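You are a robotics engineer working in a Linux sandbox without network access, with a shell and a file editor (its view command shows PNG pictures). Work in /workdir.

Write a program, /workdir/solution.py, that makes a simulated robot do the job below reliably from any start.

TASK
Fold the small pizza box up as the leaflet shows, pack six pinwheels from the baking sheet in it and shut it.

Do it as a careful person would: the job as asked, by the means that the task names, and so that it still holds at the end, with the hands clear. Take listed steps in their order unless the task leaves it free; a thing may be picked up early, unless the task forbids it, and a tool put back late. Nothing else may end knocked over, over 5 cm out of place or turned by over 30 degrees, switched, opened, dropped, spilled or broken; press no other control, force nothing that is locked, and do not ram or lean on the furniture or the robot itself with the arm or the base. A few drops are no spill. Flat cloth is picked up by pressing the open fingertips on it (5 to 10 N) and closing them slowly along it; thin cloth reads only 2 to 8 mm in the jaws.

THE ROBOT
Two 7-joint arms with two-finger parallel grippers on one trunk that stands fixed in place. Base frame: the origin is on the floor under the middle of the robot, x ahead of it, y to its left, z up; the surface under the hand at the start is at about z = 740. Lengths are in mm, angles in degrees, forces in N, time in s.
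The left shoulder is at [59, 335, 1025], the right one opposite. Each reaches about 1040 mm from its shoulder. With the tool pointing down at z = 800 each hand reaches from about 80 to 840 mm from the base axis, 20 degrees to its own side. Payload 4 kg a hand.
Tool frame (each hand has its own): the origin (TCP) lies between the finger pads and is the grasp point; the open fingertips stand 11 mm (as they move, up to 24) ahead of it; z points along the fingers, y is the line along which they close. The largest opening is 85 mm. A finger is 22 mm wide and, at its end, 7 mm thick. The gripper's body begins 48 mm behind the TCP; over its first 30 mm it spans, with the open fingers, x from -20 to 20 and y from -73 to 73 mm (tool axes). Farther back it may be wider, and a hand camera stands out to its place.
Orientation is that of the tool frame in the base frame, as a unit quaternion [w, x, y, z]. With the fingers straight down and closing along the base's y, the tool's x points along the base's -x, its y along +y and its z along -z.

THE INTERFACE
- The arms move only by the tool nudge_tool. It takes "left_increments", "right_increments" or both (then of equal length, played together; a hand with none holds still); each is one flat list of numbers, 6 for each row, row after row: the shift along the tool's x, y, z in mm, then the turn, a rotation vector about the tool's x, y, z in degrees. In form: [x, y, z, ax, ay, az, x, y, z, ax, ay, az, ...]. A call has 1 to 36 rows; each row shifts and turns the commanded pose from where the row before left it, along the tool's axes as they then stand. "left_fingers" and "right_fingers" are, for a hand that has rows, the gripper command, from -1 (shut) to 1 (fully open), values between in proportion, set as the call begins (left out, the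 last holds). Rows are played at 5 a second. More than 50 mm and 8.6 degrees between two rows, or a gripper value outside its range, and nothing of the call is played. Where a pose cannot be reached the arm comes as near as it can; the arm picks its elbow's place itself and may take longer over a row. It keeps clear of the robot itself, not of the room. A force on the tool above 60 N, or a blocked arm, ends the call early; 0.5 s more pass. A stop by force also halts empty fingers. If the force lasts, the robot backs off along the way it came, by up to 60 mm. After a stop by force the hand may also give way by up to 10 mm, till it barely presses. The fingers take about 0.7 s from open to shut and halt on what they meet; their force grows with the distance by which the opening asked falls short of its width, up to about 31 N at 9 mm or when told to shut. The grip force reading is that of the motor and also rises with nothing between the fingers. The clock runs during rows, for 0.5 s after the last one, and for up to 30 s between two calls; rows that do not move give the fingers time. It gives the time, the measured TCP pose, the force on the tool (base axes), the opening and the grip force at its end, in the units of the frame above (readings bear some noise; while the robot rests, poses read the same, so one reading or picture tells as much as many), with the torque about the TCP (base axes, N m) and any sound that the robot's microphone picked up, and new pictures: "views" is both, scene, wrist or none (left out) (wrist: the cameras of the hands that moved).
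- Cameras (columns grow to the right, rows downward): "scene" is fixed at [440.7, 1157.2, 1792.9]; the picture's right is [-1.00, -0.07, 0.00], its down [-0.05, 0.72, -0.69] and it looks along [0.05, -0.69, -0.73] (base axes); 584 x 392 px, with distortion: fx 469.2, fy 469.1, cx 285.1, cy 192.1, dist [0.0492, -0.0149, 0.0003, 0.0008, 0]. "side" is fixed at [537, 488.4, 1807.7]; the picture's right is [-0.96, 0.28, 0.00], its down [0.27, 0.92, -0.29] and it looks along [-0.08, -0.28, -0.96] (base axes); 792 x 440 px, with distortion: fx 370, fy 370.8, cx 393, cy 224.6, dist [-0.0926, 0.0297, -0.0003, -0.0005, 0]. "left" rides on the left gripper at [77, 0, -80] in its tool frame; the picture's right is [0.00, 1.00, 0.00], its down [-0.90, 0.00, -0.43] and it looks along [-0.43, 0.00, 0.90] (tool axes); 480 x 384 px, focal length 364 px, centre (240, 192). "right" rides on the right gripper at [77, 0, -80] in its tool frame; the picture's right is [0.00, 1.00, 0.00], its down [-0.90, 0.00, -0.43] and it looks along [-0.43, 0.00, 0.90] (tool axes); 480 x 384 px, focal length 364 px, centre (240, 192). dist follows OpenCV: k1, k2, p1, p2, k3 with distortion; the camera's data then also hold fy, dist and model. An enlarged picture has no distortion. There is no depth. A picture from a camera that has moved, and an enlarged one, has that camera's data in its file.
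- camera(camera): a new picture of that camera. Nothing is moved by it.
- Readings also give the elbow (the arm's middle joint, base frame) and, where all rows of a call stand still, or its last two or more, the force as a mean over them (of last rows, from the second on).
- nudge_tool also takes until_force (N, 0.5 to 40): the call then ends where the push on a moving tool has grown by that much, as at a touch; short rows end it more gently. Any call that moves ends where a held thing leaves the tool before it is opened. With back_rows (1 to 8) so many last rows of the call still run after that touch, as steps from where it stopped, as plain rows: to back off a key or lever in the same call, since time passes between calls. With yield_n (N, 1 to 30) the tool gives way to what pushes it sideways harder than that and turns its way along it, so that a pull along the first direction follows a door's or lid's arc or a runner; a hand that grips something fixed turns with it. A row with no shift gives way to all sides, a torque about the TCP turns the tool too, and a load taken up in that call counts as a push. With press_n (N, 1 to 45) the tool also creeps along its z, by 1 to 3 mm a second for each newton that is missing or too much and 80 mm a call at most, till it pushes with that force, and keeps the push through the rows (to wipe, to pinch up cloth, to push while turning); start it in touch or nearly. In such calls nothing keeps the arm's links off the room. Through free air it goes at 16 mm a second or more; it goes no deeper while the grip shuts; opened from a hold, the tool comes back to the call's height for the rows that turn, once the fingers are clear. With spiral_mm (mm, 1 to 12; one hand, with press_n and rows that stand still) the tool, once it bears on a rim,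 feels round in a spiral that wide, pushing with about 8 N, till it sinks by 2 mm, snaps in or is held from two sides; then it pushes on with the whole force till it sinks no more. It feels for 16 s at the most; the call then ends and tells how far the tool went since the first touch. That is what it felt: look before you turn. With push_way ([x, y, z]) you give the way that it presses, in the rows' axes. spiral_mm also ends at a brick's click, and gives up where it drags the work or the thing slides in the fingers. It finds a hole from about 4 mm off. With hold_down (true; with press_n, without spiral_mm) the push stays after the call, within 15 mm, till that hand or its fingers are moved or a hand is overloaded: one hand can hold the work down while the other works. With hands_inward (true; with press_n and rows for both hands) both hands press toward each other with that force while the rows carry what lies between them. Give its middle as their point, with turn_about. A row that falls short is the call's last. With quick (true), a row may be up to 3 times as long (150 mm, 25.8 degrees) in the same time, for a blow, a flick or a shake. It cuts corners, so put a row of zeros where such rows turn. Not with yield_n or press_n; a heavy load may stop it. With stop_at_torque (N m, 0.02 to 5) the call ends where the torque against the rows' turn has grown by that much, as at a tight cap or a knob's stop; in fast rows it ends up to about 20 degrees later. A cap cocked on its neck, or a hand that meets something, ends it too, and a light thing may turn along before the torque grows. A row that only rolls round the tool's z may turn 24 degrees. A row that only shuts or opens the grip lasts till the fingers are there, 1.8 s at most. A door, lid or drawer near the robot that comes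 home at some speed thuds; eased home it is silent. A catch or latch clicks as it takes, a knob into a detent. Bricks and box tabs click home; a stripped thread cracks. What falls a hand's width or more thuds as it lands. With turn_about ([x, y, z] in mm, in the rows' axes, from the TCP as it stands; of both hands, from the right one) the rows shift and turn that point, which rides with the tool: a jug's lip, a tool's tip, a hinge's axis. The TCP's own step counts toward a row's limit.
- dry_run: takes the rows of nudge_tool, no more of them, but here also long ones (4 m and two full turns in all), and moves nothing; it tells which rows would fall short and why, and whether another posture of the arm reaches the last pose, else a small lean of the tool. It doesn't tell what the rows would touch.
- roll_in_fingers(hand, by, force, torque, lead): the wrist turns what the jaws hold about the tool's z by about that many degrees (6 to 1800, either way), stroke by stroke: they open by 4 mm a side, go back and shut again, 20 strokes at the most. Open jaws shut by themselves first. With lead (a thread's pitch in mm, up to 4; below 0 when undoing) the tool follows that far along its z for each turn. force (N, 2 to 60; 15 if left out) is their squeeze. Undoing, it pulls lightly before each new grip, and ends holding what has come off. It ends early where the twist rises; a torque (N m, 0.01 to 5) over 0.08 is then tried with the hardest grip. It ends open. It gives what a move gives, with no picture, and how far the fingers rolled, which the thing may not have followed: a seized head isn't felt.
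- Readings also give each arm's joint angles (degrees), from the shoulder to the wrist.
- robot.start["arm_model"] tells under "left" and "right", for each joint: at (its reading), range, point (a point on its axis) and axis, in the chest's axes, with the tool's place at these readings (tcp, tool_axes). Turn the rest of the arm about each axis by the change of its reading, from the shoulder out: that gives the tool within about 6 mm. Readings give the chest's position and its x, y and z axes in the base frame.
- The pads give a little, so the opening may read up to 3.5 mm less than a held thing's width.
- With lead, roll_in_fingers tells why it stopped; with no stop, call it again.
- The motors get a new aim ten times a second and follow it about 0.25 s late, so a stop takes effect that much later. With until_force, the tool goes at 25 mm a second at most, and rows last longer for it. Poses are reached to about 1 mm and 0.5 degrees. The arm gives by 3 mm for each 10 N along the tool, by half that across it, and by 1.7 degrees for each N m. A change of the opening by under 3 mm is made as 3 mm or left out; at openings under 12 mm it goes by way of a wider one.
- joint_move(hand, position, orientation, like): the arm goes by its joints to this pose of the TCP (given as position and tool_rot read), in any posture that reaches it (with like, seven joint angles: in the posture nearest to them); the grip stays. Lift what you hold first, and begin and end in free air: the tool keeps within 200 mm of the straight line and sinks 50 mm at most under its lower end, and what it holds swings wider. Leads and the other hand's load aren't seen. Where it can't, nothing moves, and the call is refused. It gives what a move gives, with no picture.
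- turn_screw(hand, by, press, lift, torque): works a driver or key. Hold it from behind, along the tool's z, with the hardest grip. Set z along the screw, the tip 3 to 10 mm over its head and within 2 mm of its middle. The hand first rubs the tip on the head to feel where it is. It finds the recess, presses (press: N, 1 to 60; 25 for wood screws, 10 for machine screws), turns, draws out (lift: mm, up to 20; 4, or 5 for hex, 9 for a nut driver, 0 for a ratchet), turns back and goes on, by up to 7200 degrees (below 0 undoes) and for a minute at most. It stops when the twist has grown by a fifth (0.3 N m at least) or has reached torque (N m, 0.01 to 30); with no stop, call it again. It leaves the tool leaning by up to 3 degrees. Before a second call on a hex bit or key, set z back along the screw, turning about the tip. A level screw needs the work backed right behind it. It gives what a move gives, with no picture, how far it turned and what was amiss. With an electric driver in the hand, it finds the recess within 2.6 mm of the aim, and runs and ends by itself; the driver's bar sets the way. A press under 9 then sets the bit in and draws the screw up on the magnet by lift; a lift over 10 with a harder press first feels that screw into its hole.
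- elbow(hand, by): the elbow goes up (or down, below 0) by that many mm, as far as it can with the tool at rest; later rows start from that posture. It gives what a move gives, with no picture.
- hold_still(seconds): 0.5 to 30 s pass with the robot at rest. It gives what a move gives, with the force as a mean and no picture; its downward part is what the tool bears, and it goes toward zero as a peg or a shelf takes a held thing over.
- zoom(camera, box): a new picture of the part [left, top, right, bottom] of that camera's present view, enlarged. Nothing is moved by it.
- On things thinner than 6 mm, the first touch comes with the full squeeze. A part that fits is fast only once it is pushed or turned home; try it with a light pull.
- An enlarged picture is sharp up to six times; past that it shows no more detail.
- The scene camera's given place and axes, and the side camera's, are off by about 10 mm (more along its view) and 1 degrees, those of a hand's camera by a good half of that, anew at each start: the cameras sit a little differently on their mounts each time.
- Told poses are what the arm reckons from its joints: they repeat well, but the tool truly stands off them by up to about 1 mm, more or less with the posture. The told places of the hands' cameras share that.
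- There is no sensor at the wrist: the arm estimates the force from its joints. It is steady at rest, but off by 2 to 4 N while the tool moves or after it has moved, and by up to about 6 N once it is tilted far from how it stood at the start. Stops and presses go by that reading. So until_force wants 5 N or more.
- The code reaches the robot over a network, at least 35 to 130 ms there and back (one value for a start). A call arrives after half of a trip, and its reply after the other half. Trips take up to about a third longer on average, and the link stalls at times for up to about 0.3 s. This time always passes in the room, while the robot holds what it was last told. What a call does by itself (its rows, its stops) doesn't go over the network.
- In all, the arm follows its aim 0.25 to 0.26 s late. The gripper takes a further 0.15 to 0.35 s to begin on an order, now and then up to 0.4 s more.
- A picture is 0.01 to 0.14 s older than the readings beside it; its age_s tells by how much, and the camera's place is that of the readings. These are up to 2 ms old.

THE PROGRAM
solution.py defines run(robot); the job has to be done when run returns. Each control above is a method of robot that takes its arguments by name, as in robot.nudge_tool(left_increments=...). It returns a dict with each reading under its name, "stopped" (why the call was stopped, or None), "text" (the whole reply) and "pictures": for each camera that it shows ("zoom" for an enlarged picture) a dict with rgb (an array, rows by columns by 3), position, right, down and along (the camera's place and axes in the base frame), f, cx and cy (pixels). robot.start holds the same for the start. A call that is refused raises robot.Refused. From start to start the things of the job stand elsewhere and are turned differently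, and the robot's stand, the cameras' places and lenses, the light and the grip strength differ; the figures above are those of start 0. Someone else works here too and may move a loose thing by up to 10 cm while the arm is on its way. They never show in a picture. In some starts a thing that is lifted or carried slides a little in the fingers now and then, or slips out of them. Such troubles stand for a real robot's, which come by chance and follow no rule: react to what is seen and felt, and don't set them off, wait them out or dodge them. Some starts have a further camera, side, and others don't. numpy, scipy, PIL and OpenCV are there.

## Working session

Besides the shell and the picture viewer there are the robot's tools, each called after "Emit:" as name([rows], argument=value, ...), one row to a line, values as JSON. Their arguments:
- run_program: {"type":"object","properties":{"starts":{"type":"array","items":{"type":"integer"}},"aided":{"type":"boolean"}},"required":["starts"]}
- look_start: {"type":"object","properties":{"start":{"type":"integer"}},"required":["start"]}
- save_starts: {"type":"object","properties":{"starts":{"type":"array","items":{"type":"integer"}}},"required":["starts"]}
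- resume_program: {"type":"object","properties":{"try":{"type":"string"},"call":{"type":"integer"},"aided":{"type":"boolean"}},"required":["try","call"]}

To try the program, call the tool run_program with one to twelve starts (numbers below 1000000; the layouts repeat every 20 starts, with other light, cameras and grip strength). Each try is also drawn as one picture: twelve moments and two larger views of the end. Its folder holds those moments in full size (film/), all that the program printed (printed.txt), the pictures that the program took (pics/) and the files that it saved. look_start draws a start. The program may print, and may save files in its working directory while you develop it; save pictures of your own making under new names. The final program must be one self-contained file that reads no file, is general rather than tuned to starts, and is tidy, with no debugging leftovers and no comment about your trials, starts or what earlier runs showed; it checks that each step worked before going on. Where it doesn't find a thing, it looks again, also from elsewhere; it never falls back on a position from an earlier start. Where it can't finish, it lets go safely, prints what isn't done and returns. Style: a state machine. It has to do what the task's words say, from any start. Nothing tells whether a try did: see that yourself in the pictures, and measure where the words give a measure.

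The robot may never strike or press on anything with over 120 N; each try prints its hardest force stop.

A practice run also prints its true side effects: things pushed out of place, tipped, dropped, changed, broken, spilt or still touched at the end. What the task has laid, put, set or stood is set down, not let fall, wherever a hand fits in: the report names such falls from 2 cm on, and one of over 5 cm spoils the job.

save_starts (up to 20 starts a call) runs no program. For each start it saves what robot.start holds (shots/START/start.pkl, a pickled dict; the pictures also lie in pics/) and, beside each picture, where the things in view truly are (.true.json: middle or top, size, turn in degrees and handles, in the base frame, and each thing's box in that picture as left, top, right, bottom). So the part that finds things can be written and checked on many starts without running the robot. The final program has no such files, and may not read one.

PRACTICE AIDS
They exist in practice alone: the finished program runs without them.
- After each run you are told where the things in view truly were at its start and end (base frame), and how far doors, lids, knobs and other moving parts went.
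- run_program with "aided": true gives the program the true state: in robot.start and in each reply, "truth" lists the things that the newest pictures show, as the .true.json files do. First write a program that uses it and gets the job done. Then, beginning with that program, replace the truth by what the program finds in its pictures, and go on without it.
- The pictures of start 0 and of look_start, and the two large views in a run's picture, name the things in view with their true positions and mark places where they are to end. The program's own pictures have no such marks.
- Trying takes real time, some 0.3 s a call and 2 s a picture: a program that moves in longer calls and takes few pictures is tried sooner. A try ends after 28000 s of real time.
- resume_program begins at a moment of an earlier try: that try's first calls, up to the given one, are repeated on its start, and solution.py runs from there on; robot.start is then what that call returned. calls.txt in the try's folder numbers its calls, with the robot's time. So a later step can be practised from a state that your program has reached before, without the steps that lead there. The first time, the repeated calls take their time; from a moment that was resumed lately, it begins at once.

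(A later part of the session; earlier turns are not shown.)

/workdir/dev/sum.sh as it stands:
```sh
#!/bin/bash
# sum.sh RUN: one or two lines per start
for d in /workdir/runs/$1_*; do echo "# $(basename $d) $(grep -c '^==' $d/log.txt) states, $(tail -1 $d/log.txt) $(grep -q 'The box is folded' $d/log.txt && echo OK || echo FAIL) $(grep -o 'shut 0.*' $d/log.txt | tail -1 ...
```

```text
truly, at the start (base frame, mm): small pizza box middle [393.0, 239.0, 741.0], turned 10.0 degrees; pinwheel middle [494.0, -196.0, 755.0], turned -129.0 degrees; small pizza box inside top [393.0, 240.0, 743.0], turned 10.0 degrees; pinwheel middle [664.0, -143.0, 755.0], turned 178.0 degrees; pinwheel middle [548.0, -253.0, 755.0], turned 113.0 degrees; pinwheel middle [610.0, -86.0, 755.0], turned -126.0 degrees; pinwheel middle [552.0, -141.0, 755.0], turned 124.0 degrees; pinwheel middle [606.0, -198.0, 755.0], turned -43.0 degrees; small pizza box right front ear middle [535.0, 134.0, 741.0], turned to -0.0 degrees (shut 90.0, open 0.0); small pizza box right side middle [513.0, 260.0, 741.0], turned to 0.0 degrees (shut 90.0, open 0.0); small pizza box front wall middle [415.0, 114.0, 741.0], turned to -0.0 degrees (shut 90.0, open 0.0); small pizza box wall top middle [420.0, 87.0, 741.0], turned to -0.0 degrees (shut 90.0, open 0.0); small pizza box inner wall middle [425.0, 60.0, 741.0], turned to 0.0 degrees (shut 90.0, open 0.0); pizza box leaflet middle [764.0, 281.0, 873.0], turned -87.0 degrees; small pizza box right back ear middle [490.0, 384.0, 741.0], turned to 0.0 degrees (shut 90.0, open 0.0); small pizza box left front ear middle [296.0, 92.0, 741.0], turned to -0.0 degrees (shut 90.0, open 0.0)
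truly, at the end (base frame, mm): small pizza box middle [446.0, 112.0, 741.0], turned 2.0 degrees; pinwheel middle [499.0, 153.0, 754.0], turned -126.0 degrees; small pizza box inside top [446.0, 113.0, 743.0], turned 2.0 degrees; pinwheel middle [444.0, 150.0, 754.0], turned 125.0 degrees; pinwheel middle [390.0, 148.0, 754.0], turned 179.0 degrees; pinwheel middle [501.0, 82.0, 754.0], turned -128.0 degrees; pinwheel middle [444.0, 82.0, 754.0], turned -43.0 degrees; pinwheel middle [392.0, 80.0, 754.0], turned 113.0 degrees; baking sheet middle [579.0, -170.0, 744.0], turned 133.0 degrees; small pizza box wall top middle [450.0, 13.0, 791.0], turned to 89.2 degrees (shut 90.0, open 0.0); small pizza box front wall middle [450.0, 10.0, 766.0], turned to 89.4 degrees (shut 90.0, open 0.0); small pizza box left front ear middle [383.0, 11.0, 766.0], turned to 89.6 degrees (shut 90.0, open 0.0); small pizza box inner wall middle [450.0, 17.0, 767.0], turned to 90.0 degrees (shut 90.0, open 0.0); small pizza box lid flap middle [450.0, 21.0, 764.0], turned to 88.4 degrees (shut 90.0, open 0.0); small pizza box right front ear middle [518.0, 16.0, 766.0], turned to 89.6 degrees (shut 90.0, open 0.0); small pizza box back wall middle [442.0, 213.0, 766.0], turned to 89.9 degrees (shut 90.0, open 0.0)
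truly, parts that move: small pizza box right front ear turns from 90 (shut) to 0 (open) degrees: -0 at the start, -12.7 to 134 on the way, 89.6 at the end; small pizza box right side turns from 90 (shut) to 0 (open) degrees: 0 at the start, 0 to 140.6 on the way, 89.3 at the end; small pizza box front wall turns from 90 (shut) to 0 (open) degrees: -0 at the start, -0.1 to 90.6 on the way, 89.4 at the end; small pizza box wall top turns from 90 (shut) to 0 (open) degrees: -0 at the start, -0 to 99.4 on the way, 89.2 at the end; small pizza box inner wall turns from 90 (shut) to 0 (open) degrees: 0 at the start, 0 to 109.9 on the way, 90 at the end; small pizza box right back ear turns from 90 (shut) to 0 (open) degrees: 0 at the start, -12.7 to 149.7 on the way, 89.6 at the end; small pizza box left front ear turns from 90 (shut) to 0 (open) degrees: -0 at the start, -18.1 to 134.6 on the way, 89.6 at the end; small pizza box left side turns from 90 (shut) to 0 (open) degrees: 0 at the start, 0 to 142.6 on the way, 89.4 at the end

start 106: the program ran to its end; ended at 1157 s after 653 calls; force stops 0; side effects: none; picture: runs/084_start106/film.png
truly, at the start (base frame, mm): small pizza box middle [376.0, 48.0, 741.0], turned 1.0 degrees; pinwheel middle [476.0, -429.0, 755.0], turned -42.0 degrees; small pizza box inside top [376.0, 50.0, 743.0], turned 1.0 degrees; pinwheel middle [373.0, -307.0, 755.0], turned -39.0 degrees; pinwheel middle [535.0, -379.0, 755.0], turned -161.0 degrees; pinwheel middle [484.0, -318.0, 755.0], turned 44.0 degrees; pinwheel middle [424.0, -368.0, 755.0], turned -150.0 degrees; pinwheel middle [432.0, -257.0, 755.0], turned -95.0 degrees; small pizza box front wall middle [378.0, -78.0, 741.0], turned to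 -0.0 degrees (shut 90.0, open 0.0); small pizza box wall top middle [379.0, -106.0, 741.0], turned to -0.0 degrees (shut 90.0, open 0.0); small pizza box left side middle [255.0, 46.0, 741.0], turned to 0.0 degrees (shut 90.0, open 0.0); small pizza box right side middle [497.0, 50.0, 741.0], turned to 0.0 degrees (shut 90.0, open 0.0); small pizza box inner wall middle [379.0, -134.0, 741.0], turned to 0.0 degrees (shut 90.0, open 0.0); small pizza box left front ear middle [257.0, -82.0, 741.0], turned to -0.0 degrees (shut 90.0, open 0.0); small pizza box right front ear middle [499.0, -77.0, 741.0], turned to -0.0 degrees (shut 90.0, open 0.0); baking sheet middle [454.0, -343.0, 744.0], turned -140.0 degrees
truly, at the end (base frame, mm): small pizza box middle [451.0, 118.0, 741.0], turned 3.0 degrees; pinwheel middle [502.0, 161.0, 754.0], turned -95.0 degrees; small pizza box inside top [450.0, 120.0, 743.0], turned 3.0 degrees; pinwheel middle [447.0, 158.0, 754.0], turned -40.0 degrees; pinwheel middle [392.0, 157.0, 754.0], turned 45.0 degrees; pinwheel middle [507.0, 91.0, 754.0], turned -149.0 degrees; pinwheel middle [451.0, 89.0, 754.0], turned -160.0 degrees; pinwheel middle [395.0, 84.0, 754.0], turned -42.0 degrees; baking sheet middle [454.0, -343.0, 744.0], turned -140.0 degrees; small pizza box wall top middle [456.0, 20.0, 791.0], turned to 88.9 degrees (shut 90.0, open 0.0); small pizza box front wall middle [456.0, 16.0, 766.0], turned to 89.4 degrees (shut 90.0, open 0.0); small pizza box left front ear middle [388.0, 16.0, 766.0], turned to 89.6 degrees (shut 90.0, open 0.0); small pizza box inner wall middle [456.0, 24.0, 767.0], turned to 90.2 degrees (shut 90.0, open 0.0); small pizza box lid flap middle [455.0, 27.0, 765.0], turned to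 88.8 degrees (shut 90.0, open 0.0); small pizza box right front ear middle [523.0, 23.0, 766.0], turned to 89.6 degrees (shut 90.0, open 0.0); small pizza box back wall middle [445.0, 219.0, 766.0], turned to 90.3 degrees (shut 90.0, open 0.0)
truly, parts that move: small pizza box front wall turns from 90 (shut) to 0 (open) degrees: -0 at the start, -0.1 to 90.6 on the way, 89.4 at the end; small pizza box wall top turns from 90 (shut) to 0 (open) degrees: -0 at the start, -0 to 100.2 on the way, 88.9 at the end; small pizza box left side turns from 90 (shut) to 0 (open) degrees: 0 at the start, 0 to 142.3 on the way, 89.3 at the end; small pizza box right side turns from 90 (shut) to 0 (open) degrees: 0 at the start, 0 to 140.8 on the way, 89.3 at the end; small pizza box inner wall turns from 90 (shut) to 0 (open) degrees: 0 at the start, -0.4 to 109.2 on the way, 90.2 at the end; small pizza box left front ear turns from 90 (shut) to 0 (open) degrees: -0 at the start, -17.2 to 136.4 on the way, 89.6 at the end; small pizza box right front ear turns from 90 (shut) to 0 (open) degrees: -0 at the start, -13 to 136.9 on the way, 89.6 at the end; small pizza box right back ear turns from 90 (shut) to 0 (open) degrees: 0 at the start, -13 to 148.3 on the way, 89.8 at the end

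start 107: the program ran to its end; ended at 985 s after 540 calls; force stops 0; side effects: none; picture: runs/084_start107/film.png
truly, at the start (base frame, mm): small pizza box middle [453.0, 176.0, 741.0], turned 0.0 degrees; pinwheel middle [374.0, -187.0, 755.0], turned 144.0 degrees; small pizza box inside top [453.0, 178.0, 743.0], turned 0.0 degrees; pinwheel middle [408.0, -294.0, 755.0], turned 133.0 degrees; pinwheel middle [480.0, -151.0, 755.0], turned -162.0 degrees; pinwheel middle [444.0, -223.0, 755.0], turned -23.0 degrees; pinwheel middle [338.0, -259.0, 755.0], turned -109.0 degrees; pinwheel middle [410.0, -116.0, 755.0], turned -106.0 degrees; small pizza box front wall middle [453.0, 50.0, 741.0], turned to -0.0 degrees (shut 90.0, open 0.0); small pizza box wall top middle [452.0, 22.0, 741.0], turned to -0.0 degrees (shut 90.0, open 0.0); small pizza box inner wall middle [452.0, -5.0, 741.0], turned to 0.0 degrees (shut 90.0, open 0.0); small pizza box left front ear middle [332.0, 50.0, 741.0], turned to -0.0 degrees (shut 90.0, open 0.0); small pizza box right front ear middle [574.0, 48.0, 741.0], turned to -0.0 degrees (shut 90.0, open 0.0); baking sheet middle [409.0, -205.0, 744.0], turned 153.0 degrees; small pizza box left side middle [332.0, 177.0, 741.0], turned to 0.0 degrees (shut 90.0, open 0.0); small pizza box right side middle [575.0, 176.0, 741.0], turned to 0.0 degrees (shut 90.0, open 0.0)
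truly, at the end (base frame, mm): small pizza box middle [456.0, 113.0, 741.0], turned 1.0 degrees; pinwheel middle [510.0, 151.0, 754.0], turned -104.0 degrees; small pizza box inside top [456.0, 115.0, 743.0], turned 1.0 degrees; pinwheel middle [454.0, 152.0, 754.0], turned -162.0 degrees; pinwheel middle [398.0, 150.0, 754.0], turned 144.0 degrees; pinwheel middle [510.0, 82.0, 754.0], turned -23.0 degrees; pinwheel middle [454.0, 83.0, 754.0], turned -108.0 degrees; pinwheel middle [400.0, 83.0, 754.0], turned 133.0 degrees; baking sheet middle [409.0, -205.0, 744.0], turned 153.0 degrees; small pizza box wall top middle [457.0, 14.0, 791.0], turned to 86.6 degrees (shut 90.0, open 0.0); small pizza box front wall middle [457.0, 11.0, 766.0], turned to 89.4 degrees (shut 90.0, open 0.0); small pizza box inner wall middle [457.0, 18.0, 767.0], turned to 92.5 degrees (shut 90.0, open 0.0); small pizza box lid flap middle [457.0, 22.0, 765.0], turned to 87.7 degrees (shut 90.0, open 0.0); small pizza box right front ear middle [524.0, 15.0, 766.0], turned to 89.6 degrees (shut 90.0, open 0.0); small pizza box back wall middle [455.0, 215.0, 766.0], turned to 89.3 degrees (shut 90.0, open 0.0); small pizza box right back ear middle [524.0, 212.0, 766.0], turned to 89.7 degrees (shut 90.0, open 0.0)
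truly, parts that move: small pizza box front wall turns from 90 (shut) to 0 (open) degrees: -0 at the start, -0.1 to 90.6 on the way, 89.4 at the end; small pizza box wall top turns from 90 (shut) to 0 (open) degrees: -0 at the start, -0 to 98.9 on the way, 86.6 at the end; small pizza box inner wall turns from 90 (shut) to 0 (open) degrees: 0 at the start, -0.2 to 115.1 on the way, 92.5 at the end; small pizza box left front ear turns from 90 (shut) to 0 (open) degrees: -0 at the start, -12.2 to 138.1 on the way, 89.6 at the end; small pizza box right front ear turns from 90 (shut) to 0 (open) degrees: -0 at the start, -14.4 to 133.9 on the way, 89.6 at the end; small pizza box left side turns from 90 (shut) to 0 (open) degrees: 0 at the start, 0 to 140.4 on the way, 89.4 at the end; small pizza box right side turns from 90 (shut) to 0 (open) degrees: 0 at the start, 0 to 141.4 on the way, 89.3 at the end; small pizza box back wall turns from 90 (shut) to 0 (open) degrees: -0 at the start, -0 to 89.6 on the way, 89.3 at the end

start 108: the program ran to its end; ended at 1084 s after 581 calls; force stops 0; side effects: none; picture: runs/084_start108/film.png
truly, at the start (base frame, mm): small pizza box middle [402.0, 193.0, 741.0], turned -13.0 degrees; pinwheel middle [485.0, -168.0, 755.0], turned 67.0 degrees; small pizza box inside top [403.0, 195.0, 743.0], turned -13.0 degrees; pinwheel middle [450.0, -238.0, 755.0], turned -126.0 degrees; pinwheel middle [379.0, -203.0, 755.0], turned -16.0 degrees; pinwheel middle [414.0, -133.0, 755.0], turned -72.0 degrees; pinwheel middle [522.0, -274.0, 755.0], turned -19.0 degrees; pinwheel middle [557.0, -204.0, 755.0], turned -137.0 degrees; small pizza box right side middle [521.0, 166.0, 741.0], turned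 to 0.0 degrees (shut 90.0, open 0.0); small pizza box right front ear middle [492.0, 42.0, 741.0], turned to -0.0 degrees (shut 90.0, open 0.0); small pizza box right back ear middle [548.0, 289.0, 741.0], turned to 0.0 degrees (shut 90.0, open 0.0); pizza box leaflet middle [751.0, 184.0, 873.0], turned -103.0 degrees; small pizza box front wall middle [374.0, 70.0, 741.0], turned to -0.0 degrees (shut 90.0, open 0.0); small pizza box back wall middle [430.0, 316.0, 741.0], turned to -0.0 degrees (shut 90.0, open 0.0); small pizza box wall top middle [368.0, 43.0, 741.0], turned to -0.0 degrees (shut 90.0, open 0.0); small pizza box inner wall middle [362.0, 16.0, 741.0], turned to 0.0 degrees (shut 90.0, open 0.0)
truly, at the end (base frame, mm): small pizza box middle [416.0, 118.0, 741.0], turned -3.0 degrees; pinwheel middle [472.0, 157.0, 754.0], turned -72.0 degrees; small pizza box inside top [416.0, 119.0, 743.0], turned -3.0 degrees; pinwheel middle [416.0, 159.0, 754.0], turned 68.0 degrees; pinwheel middle [362.0, 161.0, 754.0], turned -136.0 degrees; pinwheel middle [469.0, 88.0, 754.0], turned -15.0 degrees; pinwheel middle [412.0, 89.0, 754.0], turned -126.0 degrees; pinwheel middle [358.0, 93.0, 754.0], turned -19.0 degrees; baking sheet middle [468.0, -203.0, 744.0], turned -116.0 degrees; small pizza box wall top middle [411.0, 19.0, 791.0], turned to 88.1 degrees (shut 90.0, open 0.0); small pizza box front wall middle [411.0, 16.0, 766.0], turned to 89.4 degrees (shut 90.0, open 0.0); small pizza box inner wall middle [411.0, 23.0, 767.0], turned to 91.1 degrees (shut 90.0, open 0.0); small pizza box left front ear middle [344.0, 23.0, 766.0], turned to 89.6 degrees (shut 90.0, open 0.0); small pizza box lid flap middle [412.0, 27.0, 765.0], turned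 to 88.4 degrees (shut 90.0, open 0.0); small pizza box right front ear middle [479.0, 16.0, 766.0], turned to 89.6 degrees (shut 90.0, open 0.0); small pizza box back wall middle [421.0, 219.0, 766.0], turned to 89.9 degrees (shut 90.0, open 0.0)
truly, parts that move: small pizza box right side turns from 90 (shut) to 0 (open) degrees: 0 at the start, 0 to 141.1 on the way, 89.3 at the end; small pizza box right front ear turns from 90 (shut) to 0 (open) degrees: -0 at the start, -13.7 to 135.4 on the way, 89.6 at the end; small pizza box right back ear turns from 90 (shut) to 0 (open) degrees: 0 at the start, -13.7 to 148.5 on the way, 90 at the end; small pizza box front wall turns from 90 (shut) to 0 (open) degrees: -0 at the start, -0.1 to 90.6 on the way, 89.4 at the end; small pizza box back wall turns from 90 (shut) to 0 (open) degrees: -0 at the start, -0 to 90.1 on the way, 89.9 at the end; small pizza box wall top turns from 90 (shut) to 0 (open) degrees: -0 at the start, -0 to 100 on the way, 88.1 at the end; small pizza box inner wall turns from 90 (shut) to 0 (open) degrees: 0 at the start, -0.2 to 109.8 on the way, 91.1 at the end; small pizza box left front ear turns from 90 (shut) to 0 (open) degrees: -0 at the start, -12.1 to 137.7 on the way, 89.6 at the end

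start 109: the program ran to its end; ended at 1060 s after 573 calls; force stops 0; side effects: none; picture: runs/084_start109/film.png
truly, at the start (base frame, mm): small pizza box middle [456.0, 140.0, 741.0], turned -16.0 degrees; pinwheel middle [471.0, -336.0, 755.0], turned -76.0 degrees; small pizza box inside top [457.0, 142.0, 743.0], turned -16.0 degrees; pinwheel middle [512.0, -233.0, 755.0], turned -87.0 degrees; pinwheel middle [366.0, -297.0, 755.0], turned -21.0 degrees; pinwheel middle [439.0, -265.0, 755.0], turned 118.0 degrees; pinwheel middle [544.0, -304.0, 755.0], turned 32.0 degrees; pinwheel middle [397.0, -369.0, 755.0], turned 35.0 degrees; small pizza box right side middle [573.0, 107.0, 741.0], turned to 0.0 degrees (shut 90.0, open 0.0); pizza box leaflet middle [750.0, 77.0, 873.0], turned -106.0 degrees; small pizza box right front ear middle [537.0, -16.0, 741.0], turned to -0.0 degrees (shut 90.0, open 0.0); small pizza box front wall middle [421.0, 19.0, 741.0], turned to -0.0 degrees (shut 90.0, open 0.0); small pizza box wall top middle [414.0, -8.0, 741.0], turned to -0.0 degrees (shut 90.0, open 0.0); small pizza box right back ear middle [607.0, 228.0, 741.0], turned to 0.0 degrees (shut 90.0, open 0.0); small pizza box inner wall middle [406.0, -35.0, 741.0], turned to 0.0 degrees (shut 90.0, open 0.0); small pizza box back wall middle [491.0, 261.0, 741.0], turned to -0.0 degrees (shut 90.0, open 0.0)
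truly, at the end (base frame, mm): small pizza box middle [442.0, 114.0, 741.0], turned 1.0 degrees; pinwheel middle [495.0, 154.0, 754.0], turned -87.0 degrees; small pizza box inside top [442.0, 115.0, 743.0], turned 1.0 degrees; pinwheel middle [438.0, 153.0, 754.0], turned 118.0 degrees; pinwheel middle [385.0, 152.0, 754.0], turned -23.0 degrees; pinwheel middle [495.0, 85.0, 754.0], turned 31.0 degrees; pinwheel middle [440.0, 84.0, 754.0], turned -76.0 degrees; pinwheel middle [387.0, 83.0, 754.0], turned 35.0 degrees; baking sheet middle [455.0, -301.0, 744.0], turned -66.0 degrees; small pizza box wall top middle [444.0, 15.0, 791.0], turned to 86.6 degrees (shut 90.0, open 0.0); small pizza box front wall middle [444.0, 12.0, 766.0], turned to 89.4 degrees (shut 90.0, open 0.0); small pizza box inner wall middle [444.0, 19.0, 767.0], turned to 92.5 degrees (shut 90.0, open 0.0); small pizza box left front ear middle [377.0, 14.0, 766.0], turned to 89.6 degrees (shut 90.0, open 0.0); small pizza box lid flap middle [444.0, 22.0, 764.0], turned to 88.6 degrees (shut 90.0, open 0.0); small pizza box right front ear middle [512.0, 17.0, 766.0], turned to 89.6 degrees (shut 90.0, open 0.0); small pizza box back wall middle [440.0, 215.0, 766.0], turned to 90.3 degrees (shut 90.0, open 0.0)
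truly, parts that move: small pizza box right side turns from 90 (shut) to 0 (open) degrees: 0 at the start, 0 to 140.9 on the way, 89.2 at the end; small pizza box right front ear turns from 90 (shut) to 0 (open) degrees: -0 at the start, -13.4 to 133.7 on the way, 89.6 at the end; small pizza box front wall turns from 90 (shut) to 0 (open) degrees: -0 at the start, -0.1 to 90.6 on the way, 89.4 at the end; small pizza box wall top turns from 90 (shut) to 0 (open) degrees: -0 at the start, -0 to 98.5 on the way, 86.6 at the end; small pizza box right back ear turns from 90 (shut) to 0 (open) degrees: 0 at the start, -13.3 to 148.7 on the way, 89.8 at the end; small pizza box inner wall turns from 90 (shut) to 0 (open) degrees: 0 at the start, 0 to 112 on the way, 92.5 at the end; small pizza box back wall turns from 90 (shut) to 0 (open) degrees: -0 at the start, -0 to 90.4 on the way, 90.3 at the end; small pizza box left side turns from 90 (shut) to 0 (open) degrees: 0 at the start, 0 to 141.2 on the way, 89.4 at the end

start 110: the program ran to its end; ended at 1188 s after 641 calls; force stops 0; side effects: none; picture: runs/084_start110/film.png
truly, at the start (base frame, mm): small pizza box middle [487.0, 183.0, 741.0], turned 28.0 degrees; pinwheel middle [350.0, -148.0, 755.0], turned 4.0 degrees; small pizza box inside top [486.0, 184.0, 743.0], turned 28.0 degrees; pinwheel middle [416.0, -294.0, 755.0], turned 69.0 degrees; pinwheel middle [454.0, -189.0, 755.0], turned 15.0 degrees; pinwheel middle [421.0, -116.0, 755.0], turned 122.0 degrees; pinwheel middle [487.0, -262.0, 755.0], turned 125.0 degrees; pinwheel middle [383.0, -221.0, 755.0], turned -152.0 degrees; small pizza box left front ear middle [441.0, 13.0, 741.0], turned to -0.0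 degrees (shut 90.0, open 0.0); small pizza box left side middle [380.0, 125.0, 741.0], turned to 0.0 degrees (shut 90.0, open 0.0); small pizza box front wall middle [547.0, 72.0, 741.0], turned to -0.0 degrees (shut 90.0, open 0.0); small pizza box wall top middle [560.0, 47.0, 741.0], turned to -0.0 degrees (shut 90.0, open 0.0); baking sheet middle [418.0, -205.0, 744.0], turned 24.0 degrees; small pizza box inner wall middle [573.0, 23.0, 741.0], turned to 0.0 degrees (shut 90.0, open 0.0); small pizza box left back ear middle [320.0, 236.0, 741.0], turned to 0.0 degrees (shut 90.0, open 0.0); small pizza box back wall middle [427.0, 294.0, 741.0], turned to -0.0 degrees (shut 90.0, open 0.0)
truly, at the end (base frame, mm): small pizza box middle [459.0, 116.0, 741.0], turned 2.0 degrees; pinwheel middle [515.0, 156.0, 754.0], turned 124.0 degrees; small pizza box inside top [459.0, 118.0, 743.0], turned 2.0 degrees; pinwheel middle [460.0, 155.0, 754.0], turned 3.0 degrees; pinwheel middle [404.0, 153.0, 754.0], turned 15.0 degrees; pinwheel middle [518.0, 87.0, 754.0], turned -152.0 degrees; pinwheel middle [461.0, 85.0, 754.0], turned 126.0 degrees; pinwheel middle [407.0, 83.0, 754.0], turned 69.0 degrees; baking sheet middle [418.0, -205.0, 744.0], turned 24.0 degrees; small pizza box wall top middle [463.0, 17.0, 791.0], turned to 86.3 degrees (shut 90.0, open 0.0); small pizza box front wall middle [464.0, 14.0, 766.0], turned to 89.4 degrees (shut 90.0, open 0.0); small pizza box inner wall middle [463.0, 21.0, 767.0], turned to 92.8 degrees (shut 90.0, open 0.0); small pizza box left front ear middle [396.0, 15.0, 766.0], turned to 89.6 degrees (shut 90.0, open 0.0); small pizza box lid flap middle [463.0, 25.0, 764.0], turned to 88.2 degrees (shut 90.0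, open 0.0); small pizza box right front ear middle [531.0, 20.0, 766.0], turned to 89.6 degrees (shut 90.0, open 0.0); small pizza box back wall middle [455.0, 217.0, 766.0], turned to 90.0 degrees (shut 90.0, open 0.0)
truly, parts that move: small pizza box left front ear turns from 90 (shut) to 0 (open) degrees: -0 at the start, -19.7 to 134.5 on the way, 89.6 at the end; small pizza box left side turns from 90 (shut) to 0 (open) degrees: 0 at the start, 0 to 143.2 on the way, 89.4 at the end; small pizza box front wall turns from 90 (shut) to 0 (open) degrees: -0 at the start, -0.1 to 90.6 on the way, 89.4 at the end; small pizza box wall top turns from 90 (shut) to 0 (open) degrees: -0 at the start, -0 to 99.5 on the way, 86.3 at the end; small pizza box inner wall turns from 90 (shut) to 0 (open) degrees: 0 at the start, -0.3 to 114.1 on the way, 92.8 at the end; small pizza box left back ear turns from 90 (shut) to 0 (open) degrees: 0 at the start, -19.7 to 144.1 on the way, 89.6 at the end; small pizza box back wall turns from 90 (shut) to 0 (open) degrees: -0 at the start, -0 to 90.4 on the way, 90 at the end; small pizza box right side turns from 90 (shut) to 0 (open) degrees: 0 at the start, 0 to 138.8 on the way, 89 at the end

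start 111: the program ran to its end; ended at 1005 s after 560 calls; force stops 0; side effects: none; picture: runs/084_start111/film.png
truly, at the start (base frame, mm): small pizza box middle [442.0, 171.0, 741.0], turned 20.0 degrees; pinwheel middle [473.0, -279.0, 755.0], turned -80.0 degrees; small pizza box inside top [441.0, 173.0, 743.0], turned 20.0 degrees; pinwheel middle [522.0, -179.0, 755.0], turned -91.0 degrees; pinwheel middle [548.0, -252.0, 755.0], turned 27.0 degrees; pinwheel middle [397.0, -305.0, 755.0], turned 30.0 degrees; pinwheel middle [371.0, -232.0, 755.0], turned -26.0 degrees; pinwheel middle [447.0, -205.0, 755.0], turned 113.0 degrees; baking sheet middle [460.0, -242.0, 744.0], turned -71.0 degrees; small pizza box front wall middle [486.0, 53.0, 741.0], turned to -0.0 degrees (shut 90.0, open 0.0); small pizza box wall top middle [496.0, 27.0, 741.0], turned to -0.0 degrees (shut 90.0, open 0.0); small pizza box inner wall middle [505.0, 1.0, 741.0], turned to 0.0 degrees (shut 90.0, open 0.0); small pizza box left front ear middle [373.0, 9.0, 741.0], turned to -0.0 degrees (shut 90.0, open 0.0); small pizza box right front ear middle [600.0, 94.0, 741.0], turned to -0.0 degrees (shut 90.0, open 0.0); small pizza box left side middle [328.0, 129.0, 741.0], turned to 0.0 degrees (shut 90.0, open 0.0); small pizza box right side middle [555.0, 213.0, 741.0], turned to 0.0 degrees (shut 90.0, open 0.0)
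truly, at the end (base frame, mm): small pizza box middle [430.0, 117.0, 741.0], turned 1.0 degrees; pinwheel middle [483.0, 158.0, 754.0], turned -90.0 degrees; small pizza box inside top [430.0, 118.0, 743.0], turned 1.0 degrees; pinwheel middle [430.0, 158.0, 754.0], turned 114.0 degrees; pinwheel middle [373.0, 157.0, 754.0], turned -25.0 degrees; pinwheel middle [485.0, 89.0, 754.0], turned 27.0 degrees; pinwheel middle [428.0, 88.0, 754.0], turned -79.0 degrees; pinwheel middle [374.0, 88.0, 754.0], turned 30.0 degrees; baking sheet middle [460.0, -242.0, 744.0], turned -71.0 degrees; small pizza box wall top middle [432.0, 18.0, 791.0], turned to 87.3 degrees (shut 90.0, open 0.0); small pizza box front wall middle [432.0, 15.0, 766.0], turned to 89.4 degrees (shut 90.0, open 0.0); small pizza box inner wall middle [432.0, 22.0, 767.0], turned to 91.8 degrees (shut 90.0, open 0.0); small pizza box left front ear middle [364.0, 17.0, 766.0], turned to 89.6 degrees (shut 90.0, open 0.0); small pizza box lid flap middle [431.0, 26.0, 766.0], turned to 88.4 degrees (shut 90.0, open 0.0); small pizza box right front ear middle [499.0, 19.0, 766.0], turned to 89.6 degrees (shut 90.0, open 0.0); small pizza box back wall middle [429.0, 219.0, 766.0], turned to 89.6 degrees (shut 90.0, open 0.0)
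truly, parts that move: small pizza box front wall turns from 90 (shut) to 0 (open) degrees: -0 at the start, -0.1 to 90.6 on the way, 89.4 at the end; small pizza box wall top turns from 90 (shut) to 0 (open) degrees: -0 at the start, -0 to 100.6 on the way, 87.3 at the end; small pizza box inner wall turns from 90 (shut) to 0 (open) degrees: 0 at the start, 0 to 111.5 on the way, 91.8 at the end; small pizza box left front ear turns from 90 (shut) to 0 (open) degrees: -0 at the start, -14.4 to 138.8 on the way, 89.6 at the end; small pizza box right front ear turns from 90 (shut) to 0 (open) degrees: -0 at the start, -14.4 to 136.6 on the way, 89.6 at the end; small pizza box left side turns from 90 (shut) to 0 (open) degrees: 0 at the start, 0 to 141.4 on the way, 89.3 at the end; small pizza box right side turns from 90 (shut) to 0 (open) degrees: 0 at the start, 0 to 141.4 on the way, 89.4 at the end; small pizza box back wall turns from 90 (shut) to 0 (open) degrees: -0 at the start, -0 to 90.2 on the way, 89.6 at the end

start 112: the program ran to its end; ended at 996 s after 555 calls; force stops 0; side effects: none; picture: runs/084_start112/film.png
truly, at the start (base frame, mm): small pizza box middle [331.0, 171.0, 741.0], turned 4.0 degrees; pinwheel middle [397.0, -261.0, 755.0], turned 149.0 degrees; small pizza box inside top [331.0, 173.0, 743.0], turned 4.0 degrees; pinwheel middle [499.0, -215.0, 755.0], turned -157.0 degrees; pinwheel middle [426.0, -186.0, 755.0], turned -101.0 degrees; pinwheel middle [440.0, -364.0, 755.0], turned 138.0 degrees; pinwheel middle [469.0, -289.0, 755.0], turned -18.0 degrees; pinwheel middle [367.0, -335.0, 755.0], turned -104.0 degrees; small pizza box inner wall middle [343.0, -10.0, 741.0], turned to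 0.0 degrees (shut 90.0, open 0.0); small pizza box wall top middle [341.0, 17.0, 741.0], turned to -0.0 degrees (shut 90.0, open 0.0); small pizza box front wall middle [339.0, 45.0, 741.0], turned to -0.0 degrees (shut 90.0, open 0.0); small pizza box right front ear middle [460.0, 52.0, 741.0], turned to -0.0 degrees (shut 90.0, open 0.0); small pizza box left front ear middle [219.0, 36.0, 741.0], turned to -0.0 degrees (shut 90.0, open 0.0); small pizza box right side middle [452.0, 179.0, 741.0], turned to 0.0 degrees (shut 90.0, open 0.0); baking sheet middle [433.0, -275.0, 744.0], turned 158.0 degrees; small pizza box left side middle [210.0, 163.0, 741.0], turned to 0.0 degrees (shut 90.0, open 0.0)
truly, at the end (base frame, mm): small pizza box middle [418.0, 119.0, 741.0], turned 5.0 degrees; pinwheel middle [467.0, 163.0, 754.0], turned -100.0 degrees; small pizza box inside top [418.0, 120.0, 743.0], turned 5.0 degrees; pinwheel middle [411.0, 158.0, 754.0], turned -156.0 degrees; pinwheel middle [357.0, 152.0, 754.0], turned 149.0 degrees; pinwheel middle [473.0, 95.0, 754.0], turned -18.0 degrees; pinwheel middle [420.0, 90.0, 754.0], turned -103.0 degrees; pinwheel middle [364.0, 85.0, 754.0], turned 138.0 degrees; baking sheet middle [433.0, -275.0, 744.0], turned 158.0 degrees; small pizza box wall top middle [427.0, 21.0, 791.0], turned to 88.8 degrees (shut 90.0, open 0.0); small pizza box front wall middle [427.0, 17.0, 766.0], turned to 89.4 degrees (shut 90.0, open 0.0); small pizza box left front ear middle [360.0, 14.0, 766.0], turned to 89.6 degrees (shut 90.0, open 0.0); small pizza box inner wall middle [427.0, 24.0, 767.0], turned to 90.3 degrees (shut 90.0, open 0.0); small pizza box lid flap middle [426.0, 28.0, 764.0], turned to 88.0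 degrees (shut 90.0, open 0.0); small pizza box right front ear middle [494.0, 27.0, 766.0], turned to 89.6 degrees (shut 90.0, open 0.0); small pizza box back wall middle [408.0, 220.0, 766.0], turned to 89.7 degrees (shut 90.0, open 0.0)
truly, parts that move: small pizza box inner wall turns from 90 (shut) to 0 (open) degrees: 0 at the start, 0 to 110.2 on the way, 90.3 at the end; small pizza box wall top turns from 90 (shut) to 0 (open) degrees: -0 at the start, -0 to 100.6 on the way, 88.8 at the end; small pizza box front wall turns from 90 (shut) to 0 (open) degrees: -0 at the start, -0.1 to 90.6 on the way, 89.4 at the end; small pizza box right front ear turns from 90 (shut) to 0 (open) degrees: -0 at the start, -14.2 to 135.4 on the way, 89.6 at the end; small pizza box left front ear turns from 90 (shut) to 0 (open) degrees: -0 at the start, -18.5 to 137.8 on the way, 89.6 at the end; small pizza box right side turns from 90 (shut) to 0 (open) degrees: 0 at the start, 0 to 141.3 on the way, 89.4 at the end; small pizza box left side turns from 90 (shut) to 0 (open) degrees: 0 at the start, 0 to 142.7 on the way, 89.4 at the end; small pizza box right back ear turns from 90 (shut) to 0 (open) degrees: 0 at the start, -14.2 to 149 on the way, 89.6 at the end

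start 113: the program ran to its end; ended at 1039 s after 584 calls; force stops 0; side effects: none; picture: runs/084_start113/film.png
truly, at the start (base frame, mm): small pizza box middle [397.0, 183.0, 741.0], turned -15.0 degrees; pinwheel middle [414.0, -204.0, 755.0], turned -120.0 degrees; small pizza box inside top [398.0, 184.0, 743.0], turned -15.0 degrees; pinwheel middle [347.0, -159.0, 755.0], turned 36.0 degrees; pinwheel middle [480.0, -249.0, 755.0], turned 101.0 degrees; pinwheel middle [391.0, -95.0, 755.0], turned 154.0 degrees; pinwheel middle [457.0, -139.0, 755.0], turned 47.0 degrees; pinwheel middle [523.0, -184.0, 755.0], turned 157.0 degrees; baking sheet middle [435.0, -172.0, 744.0], turned 56.0 degrees; small pizza box right front ear middle [482.0, 29.0, 741.0], turned to -0.0 degrees (shut 90.0, open 0.0); small pizza box right side middle [515.0, 152.0, 741.0], turned to 0.0 degrees (shut 90.0, open 0.0); pizza box leaflet middle [768.0, 178.0, 873.0], turned -85.0 degrees; small pizza box front wall middle [365.0, 61.0, 741.0], turned to -0.0 degrees (shut 90.0, open 0.0); box of yellow cornmeal middle [835.0, -330.0, 825.0], turned -100.0 degrees; small pizza box wall top middle [358.0, 34.0, 741.0], turned to -0.0 degrees (shut 90.0, open 0.0); small pizza box inner wall middle [351.0, 7.0, 741.0], turned to 0.0 degrees (shut 90.0, open 0.0)
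truly, at the end (base frame, mm): small pizza box middle [438.0, 116.0, 741.0], turned -3.0 degrees; pinwheel middle [494.0, 152.0, 754.0], turned 152.0 degrees; small pizza box inside top [438.0, 118.0, 743.0], turned -3.0 degrees; pinwheel middle [439.0, 154.0, 754.0], turned 46.0 degrees; pinwheel middle [384.0, 157.0, 754.0], turned 34.0 degrees; pinwheel middle [489.0, 82.0, 754.0], turned 156.0 degrees; pinwheel middle [434.0, 86.0, 754.0], turned -121.0 degrees; pinwheel middle [380.0, 88.0, 754.0], turned 100.0 degrees; baking sheet middle [435.0, -172.0, 744.0], turned 56.0 degrees; small pizza box wall top middle [432.0, 17.0, 791.0], turned to 86.8 degrees (shut 90.0, open 0.0); small pizza box front wall middle [432.0, 14.0, 766.0], turned to 89.4 degrees (shut 90.0, open 0.0); small pizza box inner wall middle [433.0, 21.0, 767.0], turned to 92.4 degrees (shut 90.0, open 0.0); small pizza box left front ear middle [365.0, 21.0, 766.0], turned to 89.6 degrees (shut 90.0, open 0.0); small pizza box lid flap middle [433.0, 25.0, 765.0], turned to 88.7 degrees (shut 90.0, open 0.0); small pizza box right front ear middle [500.0, 14.0, 766.0], turned to 89.6 degrees (shut 90.0, open 0.0); small pizza box back wall middle [444.0, 217.0, 766.0], turned to 90.1 degrees (shut 90.0, open 0.0)
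truly, parts that move: small pizza box right front ear turns from 90 (shut) to 0 (open) degrees: -0 at the start, -12.5 to 137.6 on the way, 89.6 at the end; small pizza box right side turns from 90 (shut) to 0 (open) degrees: 0 at the start, 0 to 140.5 on the way, 89.2 at the end; small pizza box front wall turns from 90 (shut) to 0 (open) degrees: -0 at the start, -0.1 to 90.6 on the way, 89.4 at the end; small pizza box wall top turns from 90 (shut) to 0 (open) degrees: -0 at the start, -0 to 98.8 on the way, 86.8 at the end; small pizza box inner wall turns from 90 (shut) to 0 (open) degrees: 0 at the start, -0.4 to 111 on the way, 92.4 at the end; small pizza box right back ear turns from 90 (shut) to 0 (open) degrees: 0 at the start, -12.5 to 147.7 on the way, 89.7 at the end; small pizza box back wall turns from 90 (shut) to 0 (open) degrees: -0 at the start, -0 to 90.5 on the way, 90.1 at the end; small pizza box left front ear turns from 90 (shut) to 0 (open) degrees: -0 at the start, -17.4 to 134.8 on the way, 89.6 at the end
```

```bash
cd /workdir; dev/sum.sh 084; echo; for s in 102 104; do grep "^==" runs/084_start$s/log.txt | awk '{printf "%s:%s ",$2,$4}'; echo; done
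```

```text
# 084_start102 17 states, end call 742 t1371 real2172 OK 0.00 LID=91/92 FLA=68/89
lift_front_wall: the front wall does not come off the table
# 084_start103 16 states, end call 583 t1017 real1573 OK 0.00 LID=92/92 FLA=66/89
 f26.0# 084_start104 17 states, end call 718 t1345 real2048 OK 0.00 LID=92/92 FLA=68/88
lift_front_wall: the front wall does not come off the table
# 084_start105 16 states, end call 580 t1024 real1605 OK 0.00 LID=92/92 FLA=68/88
# 084_start106 16 states, end call 653 t1157 real1729 OK 0.00 LID=92/91 FLA=69/89
# 084_start107 16 states, end call 540 t985 real1557 OK 0.00 LID=92/92 FLA=66/88
# 084_start108 16 states, end call 581 t1084 real1671 OK 0.00 LID=92/92 FLA=69/88
# 084_start109 16 states, end call 573 t1060 real1612 OK 0.00 LID=92/92 FLA=68/89
# 084_start110 18 states, end call 641 t1188 real1779 OK 0.00 LID=92/92 FLA=75/88
fold_front_ears: the box could not be made out
fold_front_ears: the box could not be made out
# 084_start111 16 states, end call 560 t1005 real1580 OK 0.00 LID=92/92 FLA=67/88
# 084_start112 16 states, end call 555 t996 real1591 OK 0.00 LID=92/92 FLA=66/88
# 084_start113 16 states, end call 584 t1039 real1631 OK 0.00 LID=92/92 FLA=68/89

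find_blank:0 place_blank:20 calibrate_right:86 fold_sides:96 fold_front_ears:170 lift_front_wall:200 lift_front_wall:324 roll_front_wall:378 lock_front_wall:394 fold_back_ears:404 fold_back_wall:438 fold_lid_edges:455 pack:507 shut_wings:692 inspect_wings:707 shut_flap:710 inspect_lid:733 
find_blank:0 place_blank:20 calibrate_right:32 fold_sides:42 fold_front_ears:104 lift_front_wall:134 lift_front_wall:265 roll_front_wall:349 lock_front_wall:368 fold_back_ears:378 fold_back_wall:412 fold_lid_edges:429 pack:485 shut_wings:668 inspect_wings:683 shut_flap:686 inspect_lid:709 
```

```bash
cd /workdir; for s in 102 104 106; do echo "## $s"; sed -n '/== lift_front_wall/,/== lock_front/p' runs/084_start$s/log.txt | cut -c1-100; done; echo "## 110";  sed -n '/== fold_sides/,/== lift_front/p' runs/084_start110/log.txt | cut -c1-120
```

```text
## 102
== lift_front_wall call 200 t394 real682
 v29 c206 r 0.91 0.40 551.7 154.7 12.0 d(-2 1 -0) FW=-1/-0 WT=1/?
 v31 c220 r 0.91 0.39 551.3 154.4 12.0 d(-3 0 0) FW=0/0 WT=-1/?
 v33 c234 r 0.91 0.38 551.3 154.5 12.1 d(-2 0 0) FW=-0/0 WT=1/?
 v35 c248 r 0.91 0.39 551.1 154.1 12.1 d(-2 0 0) FW=-0/0 WT=-0/?
 v37 c262 r 0.92 0.38 551.0 154.2 12.1 d(-2 0 0) FW=-0/0 WT=1/?
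 v39 c276 r 0.91 0.39 550.9 154.0 12.1 d(-2 0 0) FW=0/0 WT=-1/?
 v41 c290 r 0.92 0.39 551.0 154.0 12.2 d(-2 1 0) FW=-1/0 WT=1/?
 v43 c304 r 0.91 0.39 551.2 153.8 12.2 d(-2 1 0) FW=-1/0 WT=2/?
lift_front_wall: the front wall does not come off the table
 v45 c324 l 0.94 0.43 547.2 155.5 12.0 d(0 2 -0)
== lift_front_wall call 324 t635 real1138
 v47 c335 r 0.90 0.39 546.3 154.3 11.9 d(-3 0 -0) FW=-1/0 WT=0/?
 v49 c350 r 0.90 0.39 548.0 154.6 11.6 d(-2 1 -0) FW=0/-0 WT=9/?
 v51 c363 r 0.89 0.48 548.9 155.6 11.4 d(-2 2 0) FW=0/1 WT=57/?
 v53 c378 r 0.89 0.46 549.8 156.3 11.1 d(-2 1 0) FW=14/16 WT=58/?
== roll_front_wall call 378 t753 real1338
== lock_front_wall call 394 t790 real1402
## 104
== lift_front_wall call 134 t276 real445
 v22 c140 r 0.93 0.37 459.5 167.1 -1.4 d(2 -1 -0) FW=1/0 WT=0/?
 v24 c155 r 0.92 0.37 459.4 167.3 -1.3 d(1 -2 -0) FW=1/0 WT=-1/?
 v26 c170 r 0.93 0.36 459.2 167.7 -1.3 d(1 -1 -0) FW=1/0 WT=-0/?
 v28 c185 r 0.92 0.36 459.2 167.6 -1.4 d(1 -1 -0) FW=1/0 WT=0/?
 v30 c200 r 0.92 0.37 459.3 167.8 -1.4 d(1 -1 -0) FW=0/0 WT=1/?
 v32 c215 r 0.92 0.37 459.0 168.0 -1.4 d(1 -1 -0) FW=1/0 WT=-0/?
 v34 c230 r 0.92 0.36 459.3 168.2 -1.4 d(1 -1 -0) FW=1/0 WT=1/?
 v36 c245 r 0.93 0.37 459.1 168.2 -1.4 d(1 -1 -0) FW=1/0 WT=-1/?
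lift_front_wall: the front wall does not come off the table
 v38 c265 l 0.93 0.40 455.4 169.4 -1.2 d(1 0 -0)
== lift_front_wall call 265 t566 real925
 v40 c276 r 0.94 0.36 455.5 167.8 -1.8 d(2 -1 -1) FW=1/0 WT=0/?
 v42 c291 r 0.93 0.36 456.9 168.4 -2.2 d(2 -1 -0) FW=0/0 WT=1/?
 v44 c306 r 0.93 0.36 457.7 168.4 -2.5 d(2 -2 -1) FW=0/0 WT=2/?
 v46 c321 r 0.92 0.35 458.5 168.7 -2.8 d(2 -1 -1) FW=1/0 WT=4/?
 v48 c334 r 0.90 0.42 459.1 169.0 -2.9 d(1 -1 0) FW=2/1 WT=56/?
 v50 c349 r 0.90 0.43 459.5 169.5 -3.1 d(2 -1 -0) FW=16/16 WT=58/?
== roll_front_wall call 349 t742 real1226
  stop 360 stopped in row 5 (right hand): the held thing left the tool; the commanded pose is now th
  stop 361 stopped in row 4 (right hand): the held thing left the tool; the commanded pose is now th
== lock_front_wall call 368 t782 real1294
## 106
== lift_front_wall call 146 t297 real472
 v24 c152 r 0.94 0.37 452.6 181.1 2.6 d(1 0 -0) FW=1/0 WT=0/?
 v26 c167 r 0.93 0.37 452.3 181.2 2.6 d(0 0 -0) FW=1/0 WT=3/?
 v28 c182 r 0.93 0.38 452.4 181.7 2.5 d(0 -0 -0) FW=1/-0 WT=10/?
 v30 c195 r 0.90 0.41 452.6 182.2 2.5 d(1 0 -0) FW=2/1 WT=56/?
 v32 c210 r 0.91 0.42 452.4 182.4 2.5 d(0 0 -0) FW=18/17 WT=56/?
== roll_front_wall call 210 t430 real724
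  stop 221 stopped in row 5 (right hand): the held thing left the tool; the commanded pose is now th
== lock_front_wall call 235 t479 real807
## 110
== fold_sides call 69 t119 real157
 v14 c77 l 0.98 0.43 452.7 181.8 2.6 d(3 -0 -0) FS=-1/0
 v15 c89 l 0.98 0.42 451.8 183.4 3.0 d(2 -1 0) FS=11/12
 v16 c99 l 0.97 0.48 452.5 184.3 3.0 d(2 -1 -0) FS=82/82
 v17 c109 r 0.98 0.59 448.5 181.3 3.0 d(-1 -1 0) NS=-0/0
 v18 c121 r 0.97 0.55 454.8 182.0 3.4 d(-1 -1 0) NS=7/10
 v19 c131 r 0.95 0.57 455.4 182.2 3.3 d(-1 -1 0) NS=85/85
== fold_front_ears call 131 t259 real405
 v20 c134 r 0.93 0.61 455.4 182.1 3.3 d(-1 -1 0) NFE=-7/?
 v21 c146 r 0.90 0.63 455.3 182.1 3.3 d(-1 -1 0) NFE=94/78
 v22 c149 r 0.88 0.49 455.1 182.0 3.4 d(-1 -1 0) NFE=8/78
 v23 c152 r 0.88 0.48 454.9 181.9 3.4 d(-1 -0 0) NFE=8/78
fold_front_ears: the box could not be made out
 v25 c164 l 0.94 0.25 454.4 183.0 3.1 d(1 0 0)
== fold_front_ears call 164 t337 real525
 v26 c172 r 0.90 0.63 452.2 181.9 3.2 d(-1 -1 0) NFE=94/78
 v27 c175 r 0.89 0.49 452.1 182.1 3.2 d(-1 -1 0) NFE=8/78
 v28 c178 r 0.89 0.48 452.3 182.1 3.1 d(-1 -1 0) NFE=8/78
fold_front_ears: the box could not be made out
 v30 c190 l 0.95 0.27 455.2 183.3 2.9 d(2 0 -0)
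== fold_front_ears call 190 t399 real607
 v31 c198 r 0.90 0.64 452.9 182.0 3.0 d(-1 -1 -0) NFE=94/78
 v32 c201 r 0.92 0.45 453.0 182.1 3.0 d(-1 -1 -0) NFE=80/78
 v33 c204 r 0.87 0.64 453.1 182.0 3.0 d(-1 -1 -0) FFE=-0/-1
 v34 c216 r 0.86 0.59 454.1 181.8 2.7 d(-1 -0 1) FFE=81/80
== lift_front_wall call 216 t451 real700
```

```bash
cd /workdir; for d in runs/084_*; do echo -n "$(basename $d): "; grep "^==" $d/log.txt | awk '{if(p)printf "%s:%d ",substr(n,1,7),$4-q; p=1;n=$2;q=$4}' | sed 's/find_bl:20 //; s/calibra:1[01] //; s/inspect:3 //'; echo; done; grep -n "f26.0" runs/084_start103/log.txt | cut -c1-200; grep -n " f2[0-9] " runs/084_start103/trace.txt | awk -F: '$1>380' | cut -c1-80 | head
```

```text
084_start102: place_b:66 fold_si:74 fold_fr:30 lift_fr:124 lift_fr:54 roll_fr:16 lock_fr:10 fold_ba:34 fold_ba:17 fold_li:52 pack:185 shut_wi:15 shut_fl:23 
084_start103: place_b:30 fold_si:62 fold_fr:30 lift_fr:49 roll_fr:17 lock_fr:10 fold_ba:34 fold_ba:17 fold_li:53 pack:201 shut_wi:15 shut_fl:23 
084_start104: place_b:12 fold_si:62 fold_fr:30 lift_fr:131 lift_fr:84 roll_fr:19 lock_fr:10 fold_ba:34 fold_ba:17 fold_li:56 pack:183 shut_wi:15 shut_fl:23 
084_start105: place_b:30 fold_si:62 fold_fr:33 lift_fr:49 roll_fr:19 lock_fr:10 fold_ba:37 fold_ba:17 fold_li:53 pack:190 shut_wi:15 shut_fl:23 
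084_start106: place_b:21 fold_si:62 fold_fr:33 lift_fr:64 roll_fr:25 lock_fr:10 fold_ba:34 fold_ba:17 fold_li:63 pack:244 shut_wi:15 shut_fl:23 
084_start107: place_b:3 fold_si:63 fold_fr:30 lift_fr:49 roll_fr:17 lock_fr:19 fold_ba:34 fold_ba:17 fold_li:53 pack:176 shut_wi:15 shut_fl:22 
084_start108: place_b:21 fold_si:62 fold_fr:30 lift_fr:64 roll_fr:17 lock_fr:10 fold_ba:34 fold_ba:17 fold_li:64 pack:182 shut_wi:15 shut_fl:23 
084_start109: place_b:30 fold_si:62 fold_fr:30 lift_fr:49 roll_fr:17 lock_fr:10 fold_ba:34 fold_ba:17 fold_li:64 pack:181 shut_wi:15 shut_fl:22 
084_start110: place_b:39 fold_si:62 fold_fr:33 fold_fr:26 fold_fr:26 lift_fr:64 roll_fr:18 lock_fr:10 fold_ba:34 fold_ba:17 fold_li:52 pack:181 shut_wi:15 shut_fl:22 
084_start111: place_b:30 fold_si:62 fold_fr:30 lift_fr:49 roll_fr:16 lock_fr:10 fold_ba:34 fold_ba:17 fold_li:53 pack:179 shut_wi:15 shut_fl:23 
084_start112: place_b:12 fold_si:74 fold_fr:30 lift_fr:49 roll_fr:17 lock_fr:10 fold_ba:34 fold_ba:17 fold_li:53 pack:179 shut_wi:15 shut_fl:23 
084_start113: place_b:21 fold_si:62 fold_fr:30 lift_fr:64 roll_fr:16 lock_fr:10 fold_ba:34 fold_ba:17 fold_li:52 pack:198 shut_wi:15 shut_fl:23 
51: pw2/2 pw6/2 pw1/2 f26.0  stop 350 stopped in row 1 (right hand): the held thing left the tool; the commanded pose is now the measured one
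546:546 nudge t936 l tip 41.7 41.0 95.8 F 1 3 2 g0.0 f28 e2 j-12,35,-26,102,2,50
547:547 nudge t938 l tip 42.3 36.4 85.8 F 0 1 4 g0.0 f27 e3 j-11,36,-26,103,2,49
555:555 nudge t963 l tip 1.3 131.5 100.0 F 0 1 1 g0.0 f27 e2 j-10,24,-20,118,12,
565:565 nudge t976 r tip -1.1 -59.3 109.3 F 1 1 1 g0.0 f26 e1 j36,46,-26,74,20,6
566:566 nudge t979 r tip -0.1 -60.1 81.2 F 0 1 0 g0.0 f26 e1 j36,48,-25,76,21,60
567:567 nudge t980 r tip -0.1 -62.3 64.2 F 0 2 2 g0.0 f26 e1 j36,49,-25,78,22,58
568:568 nudge t981 r tip 0.2 -63.3 57.7 F 1 1 3 g0.0 f26 e0 j36,50,-25,78,22,57,
569:569 nudge t982 r tip -0.4 -63.6 52.2 F 0 1 2 g0.0 f24 e0 j36,50,-25,78,22,56
570:570 nudge t983 r tip -0.3 -63.7 49.9 F 0 -0 2 g0.0 f24 e1 j36,50,-25,78,22,5
571:571 nudge t984 r tip -0.3 -63.6 47.3 F 0 0 3 g0.0 f24 e1 j36,50,-24,78,22,56
```

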